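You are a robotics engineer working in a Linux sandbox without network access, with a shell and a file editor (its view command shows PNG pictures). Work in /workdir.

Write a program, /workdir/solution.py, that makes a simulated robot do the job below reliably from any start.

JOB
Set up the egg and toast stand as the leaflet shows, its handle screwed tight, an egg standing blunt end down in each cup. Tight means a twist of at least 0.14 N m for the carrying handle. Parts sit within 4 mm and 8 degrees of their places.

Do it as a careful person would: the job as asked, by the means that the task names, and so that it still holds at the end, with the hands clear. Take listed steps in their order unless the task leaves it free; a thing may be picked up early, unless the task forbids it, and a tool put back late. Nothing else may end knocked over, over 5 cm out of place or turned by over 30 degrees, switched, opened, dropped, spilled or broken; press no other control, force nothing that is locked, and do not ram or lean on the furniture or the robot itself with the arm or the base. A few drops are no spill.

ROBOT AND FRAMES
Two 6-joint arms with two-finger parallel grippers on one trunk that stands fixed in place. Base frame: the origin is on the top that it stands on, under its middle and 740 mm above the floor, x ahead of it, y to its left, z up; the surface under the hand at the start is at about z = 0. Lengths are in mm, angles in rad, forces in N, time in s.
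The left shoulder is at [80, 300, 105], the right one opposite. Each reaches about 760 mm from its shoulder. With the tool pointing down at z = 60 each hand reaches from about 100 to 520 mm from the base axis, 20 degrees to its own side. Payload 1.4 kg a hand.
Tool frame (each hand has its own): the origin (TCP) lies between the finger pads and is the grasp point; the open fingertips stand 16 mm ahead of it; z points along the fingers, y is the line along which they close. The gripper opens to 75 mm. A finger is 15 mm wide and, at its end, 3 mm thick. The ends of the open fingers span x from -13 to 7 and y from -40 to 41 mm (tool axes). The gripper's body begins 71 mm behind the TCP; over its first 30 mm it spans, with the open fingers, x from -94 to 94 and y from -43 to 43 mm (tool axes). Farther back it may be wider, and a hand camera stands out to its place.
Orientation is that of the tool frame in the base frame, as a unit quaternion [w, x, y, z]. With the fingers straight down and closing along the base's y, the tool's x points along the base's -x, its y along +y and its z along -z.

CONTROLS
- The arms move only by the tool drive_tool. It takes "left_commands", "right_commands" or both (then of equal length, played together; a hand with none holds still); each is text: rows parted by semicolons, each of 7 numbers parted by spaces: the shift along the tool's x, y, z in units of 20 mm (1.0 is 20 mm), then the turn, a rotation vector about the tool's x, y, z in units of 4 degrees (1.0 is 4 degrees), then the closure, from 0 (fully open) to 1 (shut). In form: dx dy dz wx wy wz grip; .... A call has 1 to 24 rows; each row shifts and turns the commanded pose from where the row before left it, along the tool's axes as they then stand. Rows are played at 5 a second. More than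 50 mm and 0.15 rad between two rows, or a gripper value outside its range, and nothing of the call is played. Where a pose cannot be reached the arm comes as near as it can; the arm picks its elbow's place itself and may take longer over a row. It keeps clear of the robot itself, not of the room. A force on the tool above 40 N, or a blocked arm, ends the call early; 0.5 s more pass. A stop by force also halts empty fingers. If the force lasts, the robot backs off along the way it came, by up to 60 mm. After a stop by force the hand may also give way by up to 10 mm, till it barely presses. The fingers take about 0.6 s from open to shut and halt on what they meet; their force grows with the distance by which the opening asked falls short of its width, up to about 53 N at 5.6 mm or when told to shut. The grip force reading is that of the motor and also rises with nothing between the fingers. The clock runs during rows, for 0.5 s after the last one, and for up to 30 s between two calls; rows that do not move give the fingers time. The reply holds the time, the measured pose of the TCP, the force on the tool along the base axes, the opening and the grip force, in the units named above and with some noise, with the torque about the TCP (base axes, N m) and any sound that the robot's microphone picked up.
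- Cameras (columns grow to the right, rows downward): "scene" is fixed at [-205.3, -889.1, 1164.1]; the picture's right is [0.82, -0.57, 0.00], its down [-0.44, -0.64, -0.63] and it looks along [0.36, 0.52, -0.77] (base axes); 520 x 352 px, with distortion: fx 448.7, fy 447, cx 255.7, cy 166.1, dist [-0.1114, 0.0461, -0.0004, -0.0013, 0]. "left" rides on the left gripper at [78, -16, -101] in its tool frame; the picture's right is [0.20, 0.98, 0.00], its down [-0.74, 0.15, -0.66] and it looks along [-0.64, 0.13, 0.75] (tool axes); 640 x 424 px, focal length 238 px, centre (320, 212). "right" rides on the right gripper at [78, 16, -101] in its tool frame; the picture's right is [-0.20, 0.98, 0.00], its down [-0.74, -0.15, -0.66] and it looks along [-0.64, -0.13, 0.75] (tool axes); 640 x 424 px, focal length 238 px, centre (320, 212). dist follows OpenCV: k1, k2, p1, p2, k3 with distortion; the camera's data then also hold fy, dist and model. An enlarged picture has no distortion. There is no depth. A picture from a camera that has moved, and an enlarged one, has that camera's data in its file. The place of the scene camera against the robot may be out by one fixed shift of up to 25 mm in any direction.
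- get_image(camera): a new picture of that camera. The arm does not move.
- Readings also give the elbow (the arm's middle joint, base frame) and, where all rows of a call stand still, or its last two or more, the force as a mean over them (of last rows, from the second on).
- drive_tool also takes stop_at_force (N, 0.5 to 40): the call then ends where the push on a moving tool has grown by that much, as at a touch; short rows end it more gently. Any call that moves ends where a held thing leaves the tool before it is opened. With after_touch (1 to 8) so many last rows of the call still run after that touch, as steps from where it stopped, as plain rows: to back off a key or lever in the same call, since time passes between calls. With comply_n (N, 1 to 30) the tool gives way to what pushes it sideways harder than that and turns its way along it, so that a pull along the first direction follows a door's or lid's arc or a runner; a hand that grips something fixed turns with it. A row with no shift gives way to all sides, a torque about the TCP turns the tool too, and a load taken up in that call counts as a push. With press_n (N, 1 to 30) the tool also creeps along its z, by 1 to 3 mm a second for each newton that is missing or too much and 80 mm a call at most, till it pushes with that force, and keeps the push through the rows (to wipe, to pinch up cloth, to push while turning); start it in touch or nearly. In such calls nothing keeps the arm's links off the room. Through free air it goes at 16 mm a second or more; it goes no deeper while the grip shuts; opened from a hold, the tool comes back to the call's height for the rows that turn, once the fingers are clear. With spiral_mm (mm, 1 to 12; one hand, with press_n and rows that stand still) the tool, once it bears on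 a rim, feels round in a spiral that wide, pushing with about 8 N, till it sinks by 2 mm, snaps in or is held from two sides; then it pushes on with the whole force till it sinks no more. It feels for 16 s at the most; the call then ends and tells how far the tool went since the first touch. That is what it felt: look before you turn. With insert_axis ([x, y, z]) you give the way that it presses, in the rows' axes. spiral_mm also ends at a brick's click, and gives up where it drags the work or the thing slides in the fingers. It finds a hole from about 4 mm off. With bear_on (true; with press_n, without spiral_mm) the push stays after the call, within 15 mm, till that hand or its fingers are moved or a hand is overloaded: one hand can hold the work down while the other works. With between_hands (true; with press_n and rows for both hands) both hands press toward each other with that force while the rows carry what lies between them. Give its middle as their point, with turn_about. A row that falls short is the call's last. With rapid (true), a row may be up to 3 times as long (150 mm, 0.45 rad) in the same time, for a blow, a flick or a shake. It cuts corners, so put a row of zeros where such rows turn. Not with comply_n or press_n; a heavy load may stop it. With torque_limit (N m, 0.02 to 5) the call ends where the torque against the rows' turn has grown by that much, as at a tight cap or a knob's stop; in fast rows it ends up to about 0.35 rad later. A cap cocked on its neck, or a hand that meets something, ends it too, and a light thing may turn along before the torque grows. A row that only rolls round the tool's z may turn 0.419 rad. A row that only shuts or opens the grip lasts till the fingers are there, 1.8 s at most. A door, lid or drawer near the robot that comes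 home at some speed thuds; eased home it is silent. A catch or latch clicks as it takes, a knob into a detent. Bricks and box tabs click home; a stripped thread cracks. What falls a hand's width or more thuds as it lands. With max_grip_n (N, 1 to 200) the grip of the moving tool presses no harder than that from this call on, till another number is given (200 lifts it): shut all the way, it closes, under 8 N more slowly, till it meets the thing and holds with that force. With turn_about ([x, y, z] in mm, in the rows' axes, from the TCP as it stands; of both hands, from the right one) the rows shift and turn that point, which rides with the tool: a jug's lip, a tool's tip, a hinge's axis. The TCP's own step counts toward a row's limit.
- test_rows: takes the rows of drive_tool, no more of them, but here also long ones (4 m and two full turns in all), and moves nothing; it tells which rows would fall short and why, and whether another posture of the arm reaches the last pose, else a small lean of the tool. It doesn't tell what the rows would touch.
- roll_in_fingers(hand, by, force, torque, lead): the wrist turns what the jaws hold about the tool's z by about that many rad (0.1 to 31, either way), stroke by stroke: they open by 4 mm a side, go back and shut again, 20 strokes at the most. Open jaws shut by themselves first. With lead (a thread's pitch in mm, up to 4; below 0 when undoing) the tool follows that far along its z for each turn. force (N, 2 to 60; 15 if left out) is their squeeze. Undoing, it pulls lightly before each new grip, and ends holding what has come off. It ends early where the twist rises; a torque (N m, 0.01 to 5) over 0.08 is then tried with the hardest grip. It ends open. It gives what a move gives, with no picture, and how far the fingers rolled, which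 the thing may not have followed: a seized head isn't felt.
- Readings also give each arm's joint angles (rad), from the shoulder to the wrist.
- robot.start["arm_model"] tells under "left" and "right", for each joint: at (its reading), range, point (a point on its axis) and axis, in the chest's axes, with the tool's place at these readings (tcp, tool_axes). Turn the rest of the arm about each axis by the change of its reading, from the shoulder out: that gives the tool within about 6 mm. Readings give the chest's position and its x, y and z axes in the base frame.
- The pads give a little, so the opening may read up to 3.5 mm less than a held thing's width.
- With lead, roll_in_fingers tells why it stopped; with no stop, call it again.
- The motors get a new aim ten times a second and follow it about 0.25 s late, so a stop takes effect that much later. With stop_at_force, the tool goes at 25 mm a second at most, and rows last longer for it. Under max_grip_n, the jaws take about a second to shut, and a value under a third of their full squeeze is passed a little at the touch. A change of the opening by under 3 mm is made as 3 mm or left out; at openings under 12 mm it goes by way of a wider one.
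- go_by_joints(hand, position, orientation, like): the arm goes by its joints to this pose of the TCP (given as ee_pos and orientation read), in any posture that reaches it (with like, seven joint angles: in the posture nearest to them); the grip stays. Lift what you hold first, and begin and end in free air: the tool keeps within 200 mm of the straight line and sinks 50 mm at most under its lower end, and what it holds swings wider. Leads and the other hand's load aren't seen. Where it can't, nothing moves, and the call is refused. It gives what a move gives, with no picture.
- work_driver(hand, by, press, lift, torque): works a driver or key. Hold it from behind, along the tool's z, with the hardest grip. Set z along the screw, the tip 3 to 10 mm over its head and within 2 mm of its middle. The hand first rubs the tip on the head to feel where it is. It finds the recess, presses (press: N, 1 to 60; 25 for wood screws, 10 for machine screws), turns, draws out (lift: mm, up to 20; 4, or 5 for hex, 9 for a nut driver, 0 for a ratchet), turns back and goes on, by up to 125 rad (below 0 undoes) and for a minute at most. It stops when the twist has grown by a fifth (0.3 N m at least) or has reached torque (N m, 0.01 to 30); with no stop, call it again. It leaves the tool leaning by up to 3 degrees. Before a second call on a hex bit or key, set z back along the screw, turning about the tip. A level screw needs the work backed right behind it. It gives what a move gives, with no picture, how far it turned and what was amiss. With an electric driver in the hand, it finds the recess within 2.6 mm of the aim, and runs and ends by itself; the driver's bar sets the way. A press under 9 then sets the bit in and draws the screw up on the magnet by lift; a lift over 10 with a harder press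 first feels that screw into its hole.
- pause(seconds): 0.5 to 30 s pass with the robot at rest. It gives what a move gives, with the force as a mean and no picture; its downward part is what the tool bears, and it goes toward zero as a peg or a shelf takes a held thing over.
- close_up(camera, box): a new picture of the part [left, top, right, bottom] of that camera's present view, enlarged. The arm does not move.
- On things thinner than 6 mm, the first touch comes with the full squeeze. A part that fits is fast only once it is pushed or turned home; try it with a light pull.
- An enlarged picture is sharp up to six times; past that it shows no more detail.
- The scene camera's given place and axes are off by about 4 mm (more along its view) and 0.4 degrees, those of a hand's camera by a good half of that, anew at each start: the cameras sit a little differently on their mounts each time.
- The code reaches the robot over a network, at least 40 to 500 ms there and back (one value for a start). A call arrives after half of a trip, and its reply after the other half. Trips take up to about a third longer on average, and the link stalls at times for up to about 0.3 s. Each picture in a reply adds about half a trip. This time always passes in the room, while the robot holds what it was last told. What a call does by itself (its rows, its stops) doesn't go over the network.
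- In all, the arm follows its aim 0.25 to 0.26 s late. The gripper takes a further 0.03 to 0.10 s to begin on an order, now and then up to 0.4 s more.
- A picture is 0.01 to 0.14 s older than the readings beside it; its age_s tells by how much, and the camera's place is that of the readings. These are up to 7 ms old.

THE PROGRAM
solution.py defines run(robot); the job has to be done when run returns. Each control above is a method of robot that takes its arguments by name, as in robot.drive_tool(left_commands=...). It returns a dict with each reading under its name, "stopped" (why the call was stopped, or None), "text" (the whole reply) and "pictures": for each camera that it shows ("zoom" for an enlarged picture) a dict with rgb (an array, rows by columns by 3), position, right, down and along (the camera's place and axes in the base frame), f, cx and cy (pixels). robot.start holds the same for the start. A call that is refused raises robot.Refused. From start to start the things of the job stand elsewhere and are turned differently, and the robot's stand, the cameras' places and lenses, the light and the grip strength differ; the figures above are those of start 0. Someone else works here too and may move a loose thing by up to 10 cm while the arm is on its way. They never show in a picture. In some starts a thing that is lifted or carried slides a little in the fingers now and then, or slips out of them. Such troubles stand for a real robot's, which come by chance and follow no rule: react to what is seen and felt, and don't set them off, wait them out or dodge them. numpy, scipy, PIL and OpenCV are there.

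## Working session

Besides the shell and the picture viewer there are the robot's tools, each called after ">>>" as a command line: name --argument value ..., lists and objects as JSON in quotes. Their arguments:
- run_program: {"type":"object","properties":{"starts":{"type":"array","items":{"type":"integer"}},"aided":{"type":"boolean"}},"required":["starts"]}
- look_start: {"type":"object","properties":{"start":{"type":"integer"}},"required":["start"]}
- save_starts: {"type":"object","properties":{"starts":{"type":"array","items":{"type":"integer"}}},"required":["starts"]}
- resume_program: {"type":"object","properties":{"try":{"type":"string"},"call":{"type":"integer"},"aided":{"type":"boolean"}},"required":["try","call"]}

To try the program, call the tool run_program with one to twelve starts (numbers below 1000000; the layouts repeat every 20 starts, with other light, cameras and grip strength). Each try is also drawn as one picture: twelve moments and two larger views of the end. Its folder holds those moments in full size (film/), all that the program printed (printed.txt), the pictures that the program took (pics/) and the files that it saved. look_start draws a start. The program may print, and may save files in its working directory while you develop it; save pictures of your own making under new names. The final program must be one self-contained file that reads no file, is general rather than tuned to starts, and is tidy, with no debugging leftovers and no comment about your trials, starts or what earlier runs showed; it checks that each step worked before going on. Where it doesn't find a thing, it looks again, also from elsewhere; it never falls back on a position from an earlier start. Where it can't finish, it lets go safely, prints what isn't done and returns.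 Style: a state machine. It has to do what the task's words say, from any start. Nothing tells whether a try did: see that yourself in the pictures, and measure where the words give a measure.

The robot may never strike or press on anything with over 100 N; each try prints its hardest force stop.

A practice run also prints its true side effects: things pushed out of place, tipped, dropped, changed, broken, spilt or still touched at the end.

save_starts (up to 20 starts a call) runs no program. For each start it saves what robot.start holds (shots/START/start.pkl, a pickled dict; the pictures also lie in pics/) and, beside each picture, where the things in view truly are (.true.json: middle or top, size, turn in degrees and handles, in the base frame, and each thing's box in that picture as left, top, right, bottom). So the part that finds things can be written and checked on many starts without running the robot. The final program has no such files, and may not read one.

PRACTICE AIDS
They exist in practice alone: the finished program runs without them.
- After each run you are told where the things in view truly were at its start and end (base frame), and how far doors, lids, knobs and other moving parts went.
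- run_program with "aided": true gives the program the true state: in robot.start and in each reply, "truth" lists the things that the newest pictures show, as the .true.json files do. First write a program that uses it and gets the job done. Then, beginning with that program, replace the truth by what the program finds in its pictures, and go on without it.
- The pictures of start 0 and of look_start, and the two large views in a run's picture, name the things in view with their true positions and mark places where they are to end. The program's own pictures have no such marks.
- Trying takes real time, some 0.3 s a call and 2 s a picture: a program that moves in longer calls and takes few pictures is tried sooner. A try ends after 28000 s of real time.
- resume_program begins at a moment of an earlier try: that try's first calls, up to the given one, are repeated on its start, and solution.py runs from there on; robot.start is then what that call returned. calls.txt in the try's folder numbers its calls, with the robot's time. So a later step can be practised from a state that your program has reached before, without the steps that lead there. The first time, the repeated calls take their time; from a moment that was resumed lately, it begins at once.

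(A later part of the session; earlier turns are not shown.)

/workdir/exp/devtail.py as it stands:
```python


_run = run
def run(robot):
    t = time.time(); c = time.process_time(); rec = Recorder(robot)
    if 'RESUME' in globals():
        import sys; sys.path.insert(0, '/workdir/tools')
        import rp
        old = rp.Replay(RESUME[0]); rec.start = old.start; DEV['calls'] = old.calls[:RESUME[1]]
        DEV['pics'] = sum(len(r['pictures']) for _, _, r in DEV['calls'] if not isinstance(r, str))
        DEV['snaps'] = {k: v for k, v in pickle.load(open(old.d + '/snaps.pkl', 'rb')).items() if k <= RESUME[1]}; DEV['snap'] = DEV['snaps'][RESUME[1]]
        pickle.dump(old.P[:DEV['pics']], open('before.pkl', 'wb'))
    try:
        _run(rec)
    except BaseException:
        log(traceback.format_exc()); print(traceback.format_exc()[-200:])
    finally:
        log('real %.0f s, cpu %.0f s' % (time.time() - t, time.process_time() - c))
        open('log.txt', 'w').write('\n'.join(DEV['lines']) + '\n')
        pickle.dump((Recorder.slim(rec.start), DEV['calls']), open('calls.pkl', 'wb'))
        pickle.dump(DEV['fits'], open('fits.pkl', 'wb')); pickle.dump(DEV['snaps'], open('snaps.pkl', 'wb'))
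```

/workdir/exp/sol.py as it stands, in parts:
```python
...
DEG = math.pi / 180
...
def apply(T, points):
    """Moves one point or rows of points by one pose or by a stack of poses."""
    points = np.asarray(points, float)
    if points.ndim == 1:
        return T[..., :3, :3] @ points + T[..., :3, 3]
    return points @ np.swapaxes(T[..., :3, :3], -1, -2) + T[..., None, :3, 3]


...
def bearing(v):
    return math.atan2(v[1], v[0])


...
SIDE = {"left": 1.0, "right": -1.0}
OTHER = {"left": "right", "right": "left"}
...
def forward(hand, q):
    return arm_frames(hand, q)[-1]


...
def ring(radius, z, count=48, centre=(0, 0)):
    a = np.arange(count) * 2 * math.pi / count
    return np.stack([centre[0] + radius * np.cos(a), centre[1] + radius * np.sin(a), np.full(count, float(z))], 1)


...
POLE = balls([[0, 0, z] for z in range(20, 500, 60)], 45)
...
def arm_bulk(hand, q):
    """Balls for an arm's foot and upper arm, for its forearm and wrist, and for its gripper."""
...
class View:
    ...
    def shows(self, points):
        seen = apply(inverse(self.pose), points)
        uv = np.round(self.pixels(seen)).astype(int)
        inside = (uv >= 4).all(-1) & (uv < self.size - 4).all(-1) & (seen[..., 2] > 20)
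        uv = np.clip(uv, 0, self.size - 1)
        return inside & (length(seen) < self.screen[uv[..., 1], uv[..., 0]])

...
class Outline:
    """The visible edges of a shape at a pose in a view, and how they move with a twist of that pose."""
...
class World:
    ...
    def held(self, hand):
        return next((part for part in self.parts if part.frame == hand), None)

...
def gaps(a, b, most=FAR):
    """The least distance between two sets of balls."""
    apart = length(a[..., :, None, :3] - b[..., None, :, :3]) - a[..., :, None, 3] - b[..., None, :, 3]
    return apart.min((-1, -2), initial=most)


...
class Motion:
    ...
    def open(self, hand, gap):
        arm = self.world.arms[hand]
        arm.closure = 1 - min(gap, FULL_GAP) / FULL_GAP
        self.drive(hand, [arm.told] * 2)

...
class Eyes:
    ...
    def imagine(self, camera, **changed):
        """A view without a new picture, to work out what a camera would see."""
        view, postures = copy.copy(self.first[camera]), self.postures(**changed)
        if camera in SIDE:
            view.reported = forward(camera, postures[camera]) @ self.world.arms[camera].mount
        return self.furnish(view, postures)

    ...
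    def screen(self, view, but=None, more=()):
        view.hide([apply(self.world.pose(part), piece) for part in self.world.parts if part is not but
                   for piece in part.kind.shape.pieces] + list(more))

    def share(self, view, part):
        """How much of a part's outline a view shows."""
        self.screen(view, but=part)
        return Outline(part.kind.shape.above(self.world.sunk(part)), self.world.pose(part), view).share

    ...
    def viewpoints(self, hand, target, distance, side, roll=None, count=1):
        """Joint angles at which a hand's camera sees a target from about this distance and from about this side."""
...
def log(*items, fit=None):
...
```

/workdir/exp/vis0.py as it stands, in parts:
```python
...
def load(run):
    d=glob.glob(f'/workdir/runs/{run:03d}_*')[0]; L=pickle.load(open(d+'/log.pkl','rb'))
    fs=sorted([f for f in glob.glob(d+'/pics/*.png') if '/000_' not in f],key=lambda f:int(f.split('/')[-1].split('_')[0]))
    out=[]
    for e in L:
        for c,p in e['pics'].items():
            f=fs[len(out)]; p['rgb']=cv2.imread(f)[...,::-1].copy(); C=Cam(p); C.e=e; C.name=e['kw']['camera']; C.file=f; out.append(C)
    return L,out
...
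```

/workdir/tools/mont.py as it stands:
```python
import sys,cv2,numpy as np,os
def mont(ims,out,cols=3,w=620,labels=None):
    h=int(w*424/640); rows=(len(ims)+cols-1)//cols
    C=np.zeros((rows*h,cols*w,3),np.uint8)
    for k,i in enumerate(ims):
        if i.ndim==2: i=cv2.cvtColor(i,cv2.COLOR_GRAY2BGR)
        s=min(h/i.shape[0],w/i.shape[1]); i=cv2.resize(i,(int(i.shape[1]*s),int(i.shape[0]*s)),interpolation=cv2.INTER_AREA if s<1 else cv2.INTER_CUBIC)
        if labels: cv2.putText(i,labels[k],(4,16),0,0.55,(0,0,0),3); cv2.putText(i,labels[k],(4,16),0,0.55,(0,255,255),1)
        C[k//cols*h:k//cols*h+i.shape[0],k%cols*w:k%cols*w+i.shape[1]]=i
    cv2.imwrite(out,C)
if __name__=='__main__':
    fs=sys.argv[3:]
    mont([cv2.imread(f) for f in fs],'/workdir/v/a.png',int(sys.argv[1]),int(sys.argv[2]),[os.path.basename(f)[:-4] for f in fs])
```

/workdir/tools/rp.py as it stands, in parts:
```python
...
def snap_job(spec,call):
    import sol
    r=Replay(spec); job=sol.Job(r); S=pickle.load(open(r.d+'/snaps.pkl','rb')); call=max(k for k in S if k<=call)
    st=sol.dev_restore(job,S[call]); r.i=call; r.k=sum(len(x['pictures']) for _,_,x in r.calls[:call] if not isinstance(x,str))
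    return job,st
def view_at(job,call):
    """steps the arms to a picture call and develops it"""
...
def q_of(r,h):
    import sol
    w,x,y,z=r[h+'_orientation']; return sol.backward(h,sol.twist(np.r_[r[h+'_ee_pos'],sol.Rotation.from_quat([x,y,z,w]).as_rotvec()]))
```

```bash
cd /workdir; python3 tools/sum.py 29 201 | cut -c1-200 | head -c 3000; echo; c=$(grep -m1 "not where it was let go" runs/029_start201/log.txt | cut -d' ' -f1); awk -v c=$c '($1>=c-28 && $1<=c+12)' runs/029_start201/log.txt | grep -v -e 'fallen?' -e lined | cut -c1-170 | head -60
```

```text
029_start201
 | 23 handle R10 ...hTssssssss (0.37,0.52) 0.1,-0.3,0° | 133 hoop R12* W..hT | 160 hoop R8 W....h.hT  0.9,-0.8,0° | 195 hoop R16* W....hT | 226 hoop R8 ....h..hT
  257 486s SETBACK the hoop is not where it was let go
  266 508s FALLEN hoop [201.3 -282.5 24.5] 93.91 175.83 [0.73 0.51 0.74] #182
   | 268 hoop R24* W.....hT..h...hT...h.....h.....h...
  346 657s SETBACK something is in the way of the hoop
  W..h.....hT | 383 hoop R8 .h.....hT
  410 756s SETBACK the hoop does not go home
  ...hT  1.4,5.8,5°  1.4,5.8,5° | 432 hoop R8 ..h..hT
  454 824s SETBACK the hoop does not go home
  ..hT
  473 857s SETBACK the hoop is not where it was let go
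  483 882s FALLEN hoop [185.1 -302.7 29.1] 90.23 170.23 [0.62 0.53 0.56] #332
   | 485 hoop L52* .....hT | 513 hoop R8 ....h.h...hT
  545 1014s SETBACK the hoop does not go home
  ....h.h.hT
  574 1062s SETBACK the hoop does not go home
  ..hT
  589 1088s SETBACK the hoop does not go home
  ...hT | 611 hoop R8 ..hT  1.4,-1.7,5° | 632 hoop R105* 
  646 1203s SETBACK the hoop cannot be seated as it is held
  651 1210s SETBACK the hoop cannot be seated as it is held
   | 667 hoop Lw75*  | 686 hoop Lw42* W...h..hT | 728 hoop L48* .....h...h.....h...hT....hT..h...hT..hT | 810 hoop R0 W...h.hT  0.8,-0.7,5°
  854 1603s NO OPTIONS hoop ('left', np.float64(18.8), [42.0, 0.0])
  874 1662s FALLEN hoop [240.6 -279.2 24.4] 86.85 161.11 [0.79 0.64 0.70] #576
   | 874 hoop Rw34* 
  875 1683s   ! drive_tool ["right hand out of reach, approached as far as the arm can: row 11 (row 11: the arm would meet the robot's body; short by 4.
  876 1684s SETBACK the right arm was stopped: out of reach
   | 879 hoop Rw42* 
  882 1696s   ! drive_tool ["right hand out of reach, approached as far as the arm can: row 3 (row 3: the arm would meet the robot's body; short by 7.0 
  883 1697s SETBACK the right arm was stopped: out of reach
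   | 886 hoop Rw46* 
  889 1710s   ! drive_tool ["right hand out of reach, approached as far as the arm can: row 4 (row 4: the arm would meet the robot's body; short by 3.0 
  890 1710s SETBACK the right arm was stopped: out of reach
   | 893 hoop Rw46* 
  896 1725s   ! drive_tool ["right hand out of reach, approached as far as the arm can: row 4 (row 4: the arm would meet the robot's body; short by 5.0 
  897 1726s SETBACK the right arm was stopped: out of reach
   | 900 hoop Rw46* 
  903 1742s   ! drive_tool ["right hand out of reach, approached as far as the arm can: row 4 (row 4: the arm would meet the robot's body; short by 4.0 
  904 1743s SETBACK the right arm was stopped: out of reach
   | 907 hoop Rw46* 
  910 1758s   ! drive_tool ["right hand out of reach, approached as far as the arm can: row 4 (row 4: the arm would meet the robot's body; short by 4.0 
  911 1759s SETBACK the right arm was stopped: out of reach
   | 914 hoop Rw50* 
  917 1774s   ! drive_tool ["right hand out of reach, approached as far as the arm can: row 6 (row 6: the arm would meet the robot's body; short by 6.0 
229 444s sight base right [0.07 0.73 0.23] [1.38 -0.36 0.44] 1.00 299 #131
229 444s sight rack right [-0.59 0.41 0.20] [0.45 -0.18 1.71] 0.98 55 #132
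229 444s refit hoop base [-0.04 0.40 -0.02] [10.3 0.8 -14.7] [0.45] [38] sd [0.49 0.72 0.64] #133
231 448s sight base right [0.11 0.21 -0.05] [0.69 -0.89 -2.13] 0.99 257 #134
231 448s refit hoop base [-0.03 -0.87 -0.15] [-8.2 0.1 -11.2] [0.71] [34] sd [0.88 0.79 0.60] #135
232 450s gripped hoop 3.80 [-1.41 -0.87 1.01]
233 452s == place
234 452s refit hoop right [-1.3 1.1 -12.5] [43.6 21.3 -15.8] [0.85] [48] sd [0.33 0.25 1.30] #136
234 452s tight route right -0.22 -0.22 8.71
236 455s sight base right [0.35 1.53 0.41] [2.67 -1.61 -1.80] 0.98 223 #137
236 455s refit hoop right [-3.6 3.3 0.8] [39.1 17.0 1.9] [0.63] [51] sd [0.20 0.11 0.72] #138
244 470s sight base right [-0.70 -0.69 -0.28] [-0.22 2.35 2.21] 0.99 184 #139
244 470s refit hoop right [0.67 -0.08 -0.32] [0.8 -5.7 3.2] [0.64] [36] sd [0.59 0.31 0.69] #140
244 470s hover [0.0 1.6 17.8] [7.7 -4.1 6.0]
249 476s sight base right [0.06 -0.20 -0.01] [0.66 0.15 1.00] 0.99 180 #141
249 476s refit hoop right [0.52 0.13 -0.02] [1.9 -4.1 2.8] [0.69] [36] sd [0.60 0.34 0.68] #142
249 476s hover [0.4 0.6 18.2] [5.1 -2.8 2.7]
250 478s tap [-0.2 -0.6 8.8] [-2.62 2.15 -1.39] [-0.10 -0.50 0.20]
251 480s home [-0.0 -0.7 3.5] [0.27 -0.18 -1.10] [0.6 2.1 5.3]
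252 481s home [-3.1 -1.8 2.7] [-7.6 15.0 2.6] [3.5 3.1 8.0]
254 482s sight base right [0.24 0.32 0.16] [1.21 0.26 -1.53] 0.99 161 #143
254 482s refit hoop right [1.83 -0.54 -0.26] [-5.4 -17.6 4.5] [0.84] [31] sd [0.85 0.52 1.02] #144
254 482s rests [-2.29 -1.85 2.79] [-11.5 -0.7 5.0]
256 486s == check
257 486s sight base right [0.31 0.47 0.24] [1.34 -0.71 1.15] 0.80 177 #145
257 486s refit hoop base [3.6 0.7 1.3] [178.8 19.8 7.1] [0.15] [39] sd [0.77 2.16 1.41] #146
257 486s SETBACK the hoop is not where it was let go
257 486s == recover
260 493s sight base scene [-0.02 0.03 -0.03] [0.05 0.06 0.04] 0.80 320 #147
260 493s sight rack scene [0.26 -0.12 0.20] [0.56 0.08 -0.45] 0.96 190 #148
260 493s sight tray scene [0.02 0.04 0.09] [-0.22 -0.23 0.63] 1.00 98 #149
260 493s == choose
260 493s == look_for_part
262 497s sight base right [1.57 0.69 0.02] [3.3 -4.9 1.0] 0.89 345 #150
262 497s sight tray right [0.14 -0.86 1.14] [-2.91 1.23 1.83] 1.00 70 #151
264 503s sight base right [-0.41 1.55 0.53] [0.49 0.10 -2.74] 0.84 348 #152
264 503s sight tray right [0.30 -0.59 -0.21] [1.13 0.13 0.29] 0.98 93 #153
266 508s sight base scene [0.02 0.02 -0.04] [0.03 -0.05 0.01] 0.78 343 #154
266 508s sight rack scene [-0.06 0.49 -0.26] [-0.7 1.2 -3.8] 0.98 89 #155
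266 508s refit hoop base [0.12 0.21 0.52] [11.3 1.6 3.3] [0.18 0.04 0.09] [62, 48, 46] sd [0.64 1.05 0.81] #156
266 508s refit hoop base [0.69 0.04 2.35] [40.8 3.3 2.6] [0.09 0.26] [46, 57] sd [0.74 1.12 1.14] #157
266 508s refit hoop base [0.37 -0.01 0.13] [-143.3 0.6 -1.7] [0.14 0.40 0.10] [51, 30, 39] sd [0.59 0.87 1.46] #158
266 508s refit hoop base [-0.05 0.30 0.92] [-136.7 0.7 -3.9] [0.12 0.38] [48, 32] sd [0.60 0.88 1.53] #159
266 508s refit hoop base [-0.29 0.04 1.07] [10.8 -1.2 -2.0] [0.03 0.06 0.14] [60, 34, 44] sd [0.75 1.00 1.89] #160
266 508s refit hoop base [0.41 -0.42 0.40] [-82.2 0.5 5.9] [0.11 0.20] [36, 46] sd [0.61 1.13 2.04] #161
266 508s refit hoop rack [0.00 0.00 0.00] [0.00 0.00 0.00] [0.00 0.00 0.00] [0, 0, 0] sd [1.1 1.2 3.0] #162
266 508s refit hoop rack [0.00 0.00 0.00] [0.00 0.00 0.00] [0.00 0.00 0.00] [0, 0, 0] sd [1.1 1.2 3.0] #163
266 508s FALLEN hoop [201.3 -282.5 24.5] 93.91 175.83 [0.73 0.51 0.74] #182
268 536s sight base right [0.15 0.31 0.31] [1.78 -0.57 2.26] 0.81 304 #183
268 536s sight rack right [-0.35 0.38 0.23] [0.46 -0.45 2.09] 0.98 60 #184
268 536s refit hoop table [0.35 -0.17 0.71] [-1.2 -26.4 4.3] [0.73] [148] sd [0.17 0.92 0.25] #185
268 536s refit cup table [0.8 -3.8 0.4] [-1.31 1.97 1.68] [0.93] [116] sd [0.37 1.08 0.57] #186
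268 536s refit cup table [1.00 -2.16 -0.19] [6.8 -5.8 1.4] [0.90] [116] sd [0.50 1.70 0.66] #187
268 536s refit egg table [3.9 -3.5 0.4] [23.7 12.8 2.3] [1.00] [48] sd [0.71 0.77 0.76] #188
268 536s refit egg table [-0.02 1.34 0.21] [30.4 8.9 0.0] [1.00] [50] sd [0.57 0.74 0.74] #189
268 536s refit egg table [0.02 1.62 0.26] [26.7 13.4 0.1] [1.00] [48] sd [0.78 1.04 0.80] #190
268 536s == choose
268 536s PLAN hoop right 4.20 24 [-3.3 0.0 89.8] to base [48.0 0.0] 0 True 4.84
268 536s == fetch
```

```bash
cd /workdir && python3 tools/fits.py 29:201 3 560 133f 135f 136f 138f 140f 142f 144f 146f p$(python3 -c "print(0)") ; grep -e '^226 ' -e '^195 ' runs/029_start201/log.txt | cut -c1-150;  awk '($1>=383 && $1<=410)' runs/029_start201/log.txt | grep -v -e 'fallen?' -e lined -e sight| cut -c1-150 | head -30
```

```text
195 378s sight base right [1.09 0.69 0.32] [1.16 -2.07 -1.61] 0.99 191 #109
195 378s refit hoop base [-0.11 -0.04 -0.17] [-0.5 4.3 0.4] [0.96 0.75] [84, 36] sd [0.22 0.08 0.09] #110
195 378s SEATED hoop True [-0.66 -0.60 -0.77] 0.28 0.09
195 378s == choose
195 378s PLAN hoop right 4.20 16 [-2.2 0.0 90.2] to base [48.0 0.0] 0 True 3.90
195 378s == fetch
226 435s sight base right [0.45 -0.40 -0.07] [-0.41 -0.62 1.30] 1.00 223 #129
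226 435s refit hoop base [-0.07 0.08 0.01] [1.53 1.09 0.40] [1.00 0.88] [73, 50] sd [0.20 0.11 0.06] #130
226 435s == choose
226 435s PLAN hoop right 4.20 8 [28.8 0.0 71.9] to base [25.0 0.0] 0 False 4.56
226 435s == fetch
383 710s refit hoop base [0.04 -0.07 0.03] [5.6 -2.0 -0.9] [0.93 0.76] [61, 59] sd [0.16 0.10 0.06] #240
383 710s == choose
383 710s PLAN hoop right 4.20 8 [28.8 0.0 71.9] to base [25.0 0.0] 0 False 3.61
383 710s == fetch
386 721s refit hoop base [0.10 0.64 -0.00] [10.2 -0.0 -1.8] [0.50] [38] sd [0.72 1.01 0.62] #243
386 721s refit hoop table [-6.0 -0.5 -1.0] [11.7 8.0 -4.8] [0.64] [126] sd [0.27 1.17 0.26] #244
388 724s refit hoop base [0.75 -0.32 -0.10] [-4.9 0.9 0.0] [0.75] [36] sd [0.94 0.72 0.60] #246
389 727s gripped hoop 3.80 [-1.02 0.31 0.30]
390 729s == place
391 729s refit hoop right [-0.91 0.64 -0.10] [2.2 3.4 -12.2] [0.66] [44] sd [0.33 0.23 1.25] #247
393 731s refit hoop right [-2.15 1.51 -1.21] [19.8 -5.8 -25.1] [0.72] [46] sd [0.13 0.10 0.54] #249
395 737s refit hoop right [8.0 -2.0 -7.2] [-4.6 -105.5 5.7] [0.97] [29] sd [3.1 1.4 1.4] #251
395 737s hover [7.6 -1.7 11.7] [2.3 -106.8 2.8]
406 751s refit hoop right [-0.73 0.29 0.26] [4.0 9.7 1.6] [0.83] [29] sd [2.17 0.94 0.96] #253
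406 751s hover [-0.1 0.1 18.2] [2.9 8.3 2.3]
407 754s tap [-0.2 0.1 9.3] [-2.07 2.77 -0.41] [0.40 2.40 2.00]
408 755s home [-0.6 -0.9 8.9] [-5.2 5.5 -0.2] [0.9 3.5 12.8]
410 756s refit hoop right [0.43 0.27 -0.83] [4.7 -1.6 -0.6] [0.86] [29] sd [2.09 0.95 1.04] #255
410 756s rests [-0.9 0.0 8.8] [3.4 6.5 1.4]
410 756s rests [-0.9 0.0 8.8] [3.4 6.5 1.4]
410 756s SETBACK the hoop does not go home
410 756s == recover
```

View /workdir/v/a.png

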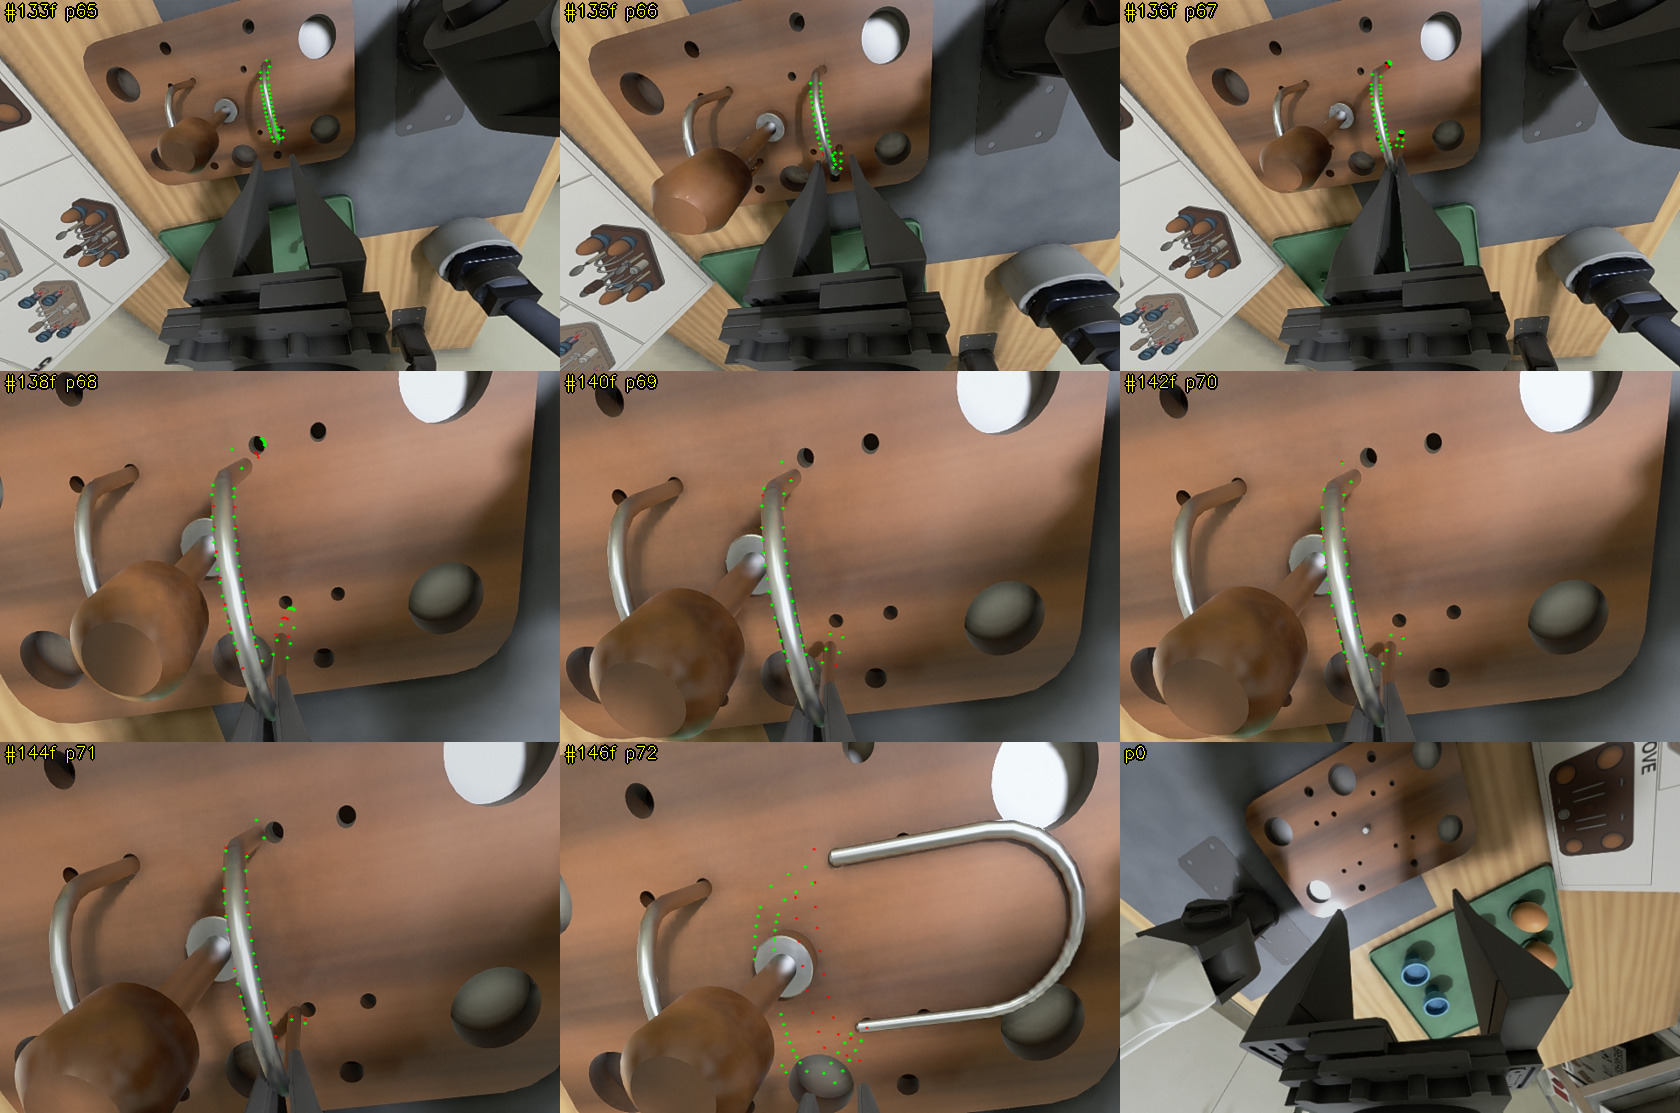

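```bash
cd /workdir && grep -n -A22 "^GRIPPER_BODY" src/2_shapes.py | cut -c1-150; cat > /tmp/t.py <<'E'
import sys; sys.path[:0]=['/workdir/tools']
from rp import *
import sol
from sol import *
for d in sorted(glob.glob('/workdir/runs/02[2-9]_*')):
    try: calls=pickle.load(open(d+'/calls.pkl','rb'))[1]
    except Exception: continue
    for i,(n,k,r) in enumerate(calls):
        if isinstance(r,str): continue
        t=[l for l in r['text'].split('\n') if "robot's body" in l or 'other arm' in l or 'itself' in l]
        if t:
            h=t[0].split()[0]
            if h not in SIDE: print(t[0][:100]); continue
            q=q_of(r,h); A=arm_bulk(h,q); B=np.vstack(arm_bulk(OTHER[h],q_of(r,OTHER[h])))
            print(d[14:],i+1,h[0],q.round(2).tolist(),forward(h,q)[:3,3].round().tolist(),'pole',[round(gaps(a,POLE,199)) for a in A],'oth',round(min(gaps(a,B,199) for a in A)),'self',round(gaps(A[0],A[2],199)))
E
OMP_NUM_THREADS=1 python3 /tmp/t.py | cut -c1-170 | head -40
```

```text
179:GRIPPER_BODY = {hand: [PALM, lathe((-90, 31), (-200, 31), count=8) - 44 * X, box((-15, 80), (-18, 18), (-112, -131)),
180-                       apply(shift(place) @ turn(Y, -0.7), box((-13, 13), (-14, 14), (-13, 13)))]
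181-                for hand, place in CAMERA_PLACE.items()}
182-POLE = balls([[0, 0, z] for z in range(20, 500, 60)], 45)
183-
184-
185-def finger_pieces(gap):
186-    return [(piece + Y * gap / 2) * [1, side, 1] for piece in FINGER for side in (1, -1)]
187-
188-
189-def placed(T, bulk):
190-    """Moves balls by one pose or by a stack of poses."""
191-    centres = apply(T, bulk[:, :3])
192-    return np.concatenate([centres, np.broadcast_to(bulk[:, 3:], centres.shape[:-1] + (1,))], -1)
193-
194-
195-def arm_bulk(hand, q):
196-    """Balls for an arm's foot and upper arm, for its forearm and wrist, and for its gripper."""
197-    shoulder, elbow, _, swing, tool = arm_frames(hand, q)
198-    foot = np.broadcast_to(shift(ARM_FOOT[hand]), tool.shape)
199-    gripper = balls([[-44, 0, -125], [-20, 0, -80], [-80, 0, -80], [-25, 0, -35], [0, 0, -5], CAMERA_PLACE[hand]],
200-                    [45, 62, 62, 52, 42, 22])
201-    return (np.concatenate([placed(foot, balls([[0, 0, -70], [0, 0, 0]], 55)),
stopped in row 23 (right hand): the arm was blocked (arm near the robot's body); the commanded pose 
023_start8 135 r [-0.02, -0.47, 2.35, 1.51, 0.49, 1.34] [142.0, -342.0, 92.0] pole [199, 199, 195] oth 199 self -5
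023_start8 142 r [-0.02, -0.41, 2.35, 1.49, 0.49, 1.34] [146.0, -341.0, 87.0] pole [199, 199, 198] oth 199 self -1
023_start8 150 r [0.0, -0.4, 2.34, 1.5, 0.49, 1.35] [147.0, -340.0, 88.0] pole [199, 199, 197] oth 199 self 0
023_start8 158 r [0.0, -0.41, 2.34, 1.5, 0.49, 1.34] [147.0, -341.0, 88.0] pole [199, 199, 196] oth 199 self 0
023_start8 167 r [-0.0, -0.42, 2.35, 1.5, 0.49, 1.34] [146.0, -341.0, 88.0] pole [199, 199, 196] oth 199 self -1
023_start8 175 r [-0.01, -0.41, 2.34, 1.5, 0.49, 1.34] [146.0, -341.0, 88.0] pole [199, 199, 198] oth 199 self 0
023_start8 183 r [-0.0, -0.41, 2.35, 1.49, 0.49, 1.34] [146.0, -340.0, 86.0] pole [199, 199, 196] oth 199 self -1
023_start8 191 r [0.01, -0.42, 2.35, 1.49, 0.49, 1.35] [147.0, -340.0, 87.0] pole [199, 199, 195] oth 199 self 0
023_start8 199 r [-0.0, -0.42, 2.34, 1.5, 0.49, 1.35] [147.0, -340.0, 90.0] pole [199, 199, 197] oth 199 self 0
023_start8 206 r [-0.01, -0.43, 2.35, 1.49, 0.48, 1.34] [149.0, -340.0, 88.0] pole [199, 199, 197] oth 199 self 1
023_start8 214 r [0.01, -0.42, 2.35, 1.5, 0.49, 1.35] [148.0, -340.0, 89.0] pole [199, 199, 195] oth 199 self 0
023_start8 222 r [-0.02, -0.41, 2.34, 1.49, 0.49, 1.33] [146.0, -343.0, 88.0] pole [199, 199, 199] oth 199 self 0
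023_start8 230 r [-0.0, -0.42, 2.35, 1.5, 0.49, 1.34] [147.0, -341.0, 89.0] pole [199, 199, 196] oth 199 self 0
026_start108 312 r [1.86, -0.23, 2.58, 1.32, 0.84, -0.77] [179.0, -194.0, 108.0] pole [199, 27, 76] oth 53 self 14
028_start0 511 r [1.39, -0.62, 2.68, 0.28, 0.11, 0.05] [123.0, -54.0, 61.0] pole [199, 49, 25] oth 199 self 43
028_start0 518 r [1.39, -0.62, 2.67, 0.29, 0.12, 0.05] [122.0, -55.0, 62.0] pole [199, 47, 24] oth 199 self 42
028_start0 525 r [1.16, -0.7, 2.73, 0.24, -0.22, 0.1] [122.0, -56.0, 67.0] pole [199, 95, 49] oth 199 self 39
028_start0 532 r [1.37, -0.44, 2.61, 0.33, 0.09, 0.05] [124.0, -53.0, 40.0] pole [199, 40, 23] oth 199 self 47
028_start0 539 r [0.96, -0.34, 2.63, 0.26, -0.57, 0.04] [122.0, -53.0, 35.0] pole [199, 133, 50] oth 199 self 43
028_start0 546 r [1.17, -0.69, 2.73, 0.23, -0.21, 0.11] [121.0, -56.0, 64.0] pole [199, 93, 48] oth 199 self 40
028_start0 553 r [1.39, -0.44, 2.61, 0.32, 0.11, 0.07] [122.0, -53.0, 40.0] pole [199, 36, 21] oth 199 self 48
028_start18 876 l [-1.34, 0.08, 2.17, 0.6, -0.65, -1.29] [200.0, -0.0, 35.0] pole [176, 38, -3] oth 183 self 181
029_start201 875 r [0.6, -0.96, 2.71, 0.79, 0.68, 0.66] [232.0, -283.0, 71.0] pole [199, 192, 179] oth 199 self 13
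029_start201 882 r [0.54, -0.91, 2.71, 0.77, 0.56, 0.58] [228.0, -278.0, 57.0] pole [199, 198, 180] oth 199 self 8
029_start201 889 r [0.44, -0.86, 2.72, 0.74, 0.47, 0.53] [228.0, -281.0, 47.0] pole [199, 199, 183] oth 199 self 7
029_start201 896 r [0.46, -0.86, 2.71, 0.74, 0.47, 0.54] [229.0, -279.0, 49.0] pole [199, 199, 181] oth 199 self 9
029_start201 903 r [0.46, -0.86, 2.72, 0.74, 0.48, 0.54] [229.0, -279.0, 48.0] pole [199, 199, 182] oth 199 self 8
029_start201 910 r [0.48, -0.86, 2.71, 0.75, 0.49, 0.57] [228.0, -278.0, 49.0] pole [199, 199, 179] oth 199 self 11
029_start201 917 r [0.38, -0.83, 2.72, 0.71, 0.39, 0.5] [228.0, -279.0, 40.0] pole [199, 199, 183] oth 199 self 8
029_start201 924 r [0.46, -0.86, 2.71, 0.74, 0.48, 0.54] [229.0, -280.0, 49.0] pole [199, 199, 181] oth 199 self 9
029_start201 931 r [0.46, -0.86, 2.71, 0.74, 0.48, 0.55] [229.0, -279.0, 49.0] pole [199, 199, 180] oth 199 self 10
029_start201 938 r [0.39, -0.82, 2.72, 0.71, 0.4, 0.52] [228.0, -279.0, 39.0] pole [199, 199, 181] oth 199 self 10
029_start201 945 r [0.47, -0.87, 2.71, 0.74, 0.49, 0.56] [229.0, -279.0, 50.0] pole [199, 199, 180] oth 199 self 10
```

```bash
cd /workdir && cat > /tmp/u.py <<'E'
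import sys; sys.path[:0]=['/workdir/tools']
from rp import *
import sol
from sol import *
job,st=snap_job('29:201',233); view_at(job,236); w=job.world; e=job.eyes; part=w.held('right'); hand='left'
print(w.arms['right'].q.round(2).tolist(), w.arms['left'].q.round(2).tolist())
pose,shape=w.pose(part),part.kind.shape
for el,D in ((0.8,230),(0.45,230),(0.5,330)):
  print(el,D)
  for side in ring(1,el,10):
    for q in e.viewpoints(hand, apply(pose, shape.middle / 2), D, side, count=1):
        view=e.imagine(hand,**{hand:q}); e.screen(view,but=part); o=Outline(shape,pose,view)
        print(round(bearing(side)/DEG),(view.pose-pose)[:3,3].round().tolist(),'%.2f'%o.share,view.shows(pose[None,:3,3])[0],end=' | ')
  print()
view=e.imagine('scene'); print(e.share(view,part), view.pose[:3,3])
E
OMP_NUM_THREADS=1 python3 /tmp/u.py | cut -c1-600
```

```text
[0.51, -0.19, 2.02, 1.41, 0.1, -1.04] [-0.01, -0.34, 1.49, 1.41, -0.01, -0.01]
0.8 230
0 [217.0, 278.0, 80.0] 0.46 True | 36 [171.0, 298.0, 119.0] 0.63 True | 72 [70.0, 312.0, 180.0] 0.62 True | 108 [-123.0, 320.0, 126.0] 0.80 True | -36 [217.0, 278.0, 80.0] 0.46 True | 
0.45 230
0 [217.0, 278.0, 80.0] 0.46 True | 36 [217.0, 278.0, 80.0] 0.46 True | 72 [70.0, 312.0, 180.0] 0.62 True | 108 [-123.0, 320.0, 126.0] 0.80 True | -36 [217.0, 278.0, 80.0] 0.46 True | 
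0.5 330
0 [164.0, 255.0, 302.0] 0.36 True | 36 [219.0, 327.0, 146.0] 0.49 True | 72 [121.0, 346.0, 212.0] 0.62 True | 108 [-102.0, 355.0, 207.0] 0.73 True | 144 [-136.0, 341.0, 213.0] 0.76 True | 180 [-121.0, 324.0, 248.0] 0.70 True | -144 [-121.0, 324.0, 248.0] 0.70 True | -108 [-98.0, 246.0, 460.0] 0.00 False | -72 [164.0, 255.0, 302.0] 0.36 True | -36 [164.0, 255.0, 302.0] 0.36 True | 
0.0 [  -3.5  -73.2 1084.7]
```

```bash
cd /workdir && cat > tools/mono.py <<'E'
# hoop insertions by number of useful views at the last hover
import sys,glob,re,collections
C=collections.Counter()
for d in sorted(glob.glob('/workdir/runs/%s_*'%sys.argv[1])):
    cur=None; out=[]
    for l in open(d+'/log.txt'):
        p=l.split()
        if len(p)<4: continue
        if p[2]=='PLAN':
            cur=dict(c=p[0],k=p[3],g=p[4][0]+p[5][:2]+'/'+p[6],n=None,t=0,w=0,s=0); out.append(cur)
        elif cur and p[2]=='refit' and p[4] in('left','right'):
            b=re.findall(r'\[(.*?)\]',l); last=[int(x) for x in b[3].split(',')]
        elif cur and p[2]=='hover': cur['n']=last
        elif cur and p[2]=='tap': cur['t']+=1
        elif cur and p[2]=='watch': cur['w']=1
        elif cur and p[2]=='SETBACK': cur['s']+=1
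    o=[]
    for c in out:
        if c['k']=='hoop' and c['n']:
            m=sum(x>=15 for x in c['n']); C[m,c['w']]+=1
            if m<2 or not c['w']: o.append('%s %s %s T%d%s'%(c['c'],c['g'],c['n'],c['t'],'!'*c['s']))
    if o: print(d[14:],' | '.join(o)[:200])
print(C)
E
python3 tools/mono.py '02[6-9]'
```

```text
026_start108 192 r64/48 [100] T1
026_start110 249 l4./32 [61] T1
026_start112 260 r64/48 [98] T1
026_start115 314 l4./28 [52, 62] T1
027_start101 243 r4./8 [30] T1
027_start107 301 r64/52 [99] T2
027_start116 281 l4./28 [61, 77] T1
028_start0 191 r64/52 [94] T1
028_start18 300 l4./32 [60, 58] T1
028_start2 587 l4./32 [63, 79] T1
028_start7 315 r64/48 [98] T1
029_start201 226 r4./8 [36] T1! | 383 r4./8 [30] T2! | 432 r4./8 [33] T2!! | 485 l4./52 [85] T1 | 513 r4./8 [26] T4!!! | 611 r4./8 [29] T1 | 728 l4./48 [88] T4
029_start202 122 r4./8 [41, 59] T1 | 230 l4./32 [62, 56] T1
029_start218 133 r64/32 [93] T2 | 273 l4./32 [69, 63] T1
Counter({(2, 1): 89, (3, 1): 33, (1, 0): 10, (2, 0): 7, (1, 1): 5})
```

```bash
cd /workdir && ls src tools exp keep && wc -l src/* && cat tools/build.sh
```

```text
cal3.pkl
cal4.py
cal4n.pkl
core0.py
d1.py
d2.py
d3.py
d4.py
devhead.py
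devtail.py
dv.py
e1.py
e2.py
e3.py
e4.py
e5.py
e6.py
e7.py
e8.py
lib0.py
sol.py
src_v18
vis0.py
x.py

keep:
v24
v26

src:
1_geometry.py
2_shapes.py
3_vision.py
4_calibration.py
5_world.py
6_motion.py
7_eyes.py
8_hands.py
9_job.py

tools:
__pycache__
build.sh
clr.py
dry.py
ed.py
fits.py
lagdata.py
lint.py
mono.py
mont.py
planall.py
planfallen.py
planhoops.py
refind.py
rp.py
slides.py
sum.py
tw.py
   164 src/1_geometry.py
   207 src/2_shapes.py
   252 src/3_vision.py
    96 src/4_calibration.py
   389 src/5_world.py
   228 src/6_motion.py
   261 src/7_eyes.py
   383 src/8_hands.py
   408 src/9_job.py
  2388 total
#!/bin/bash
# dev build: tools/build.sh [experiment files]; clean build: tools/build.sh final
cd /workdir
if [ "$1" = final ]; then cat src/[0-9]*.py | grep -v '# DEV$' > solution.py
else cat src/[0-9]*.py exp/devhead.py "$@" > exp/sol.py; cat exp/sol.py exp/devtail.py > solution.py; fi
python3 -m py_compile solution.py
```

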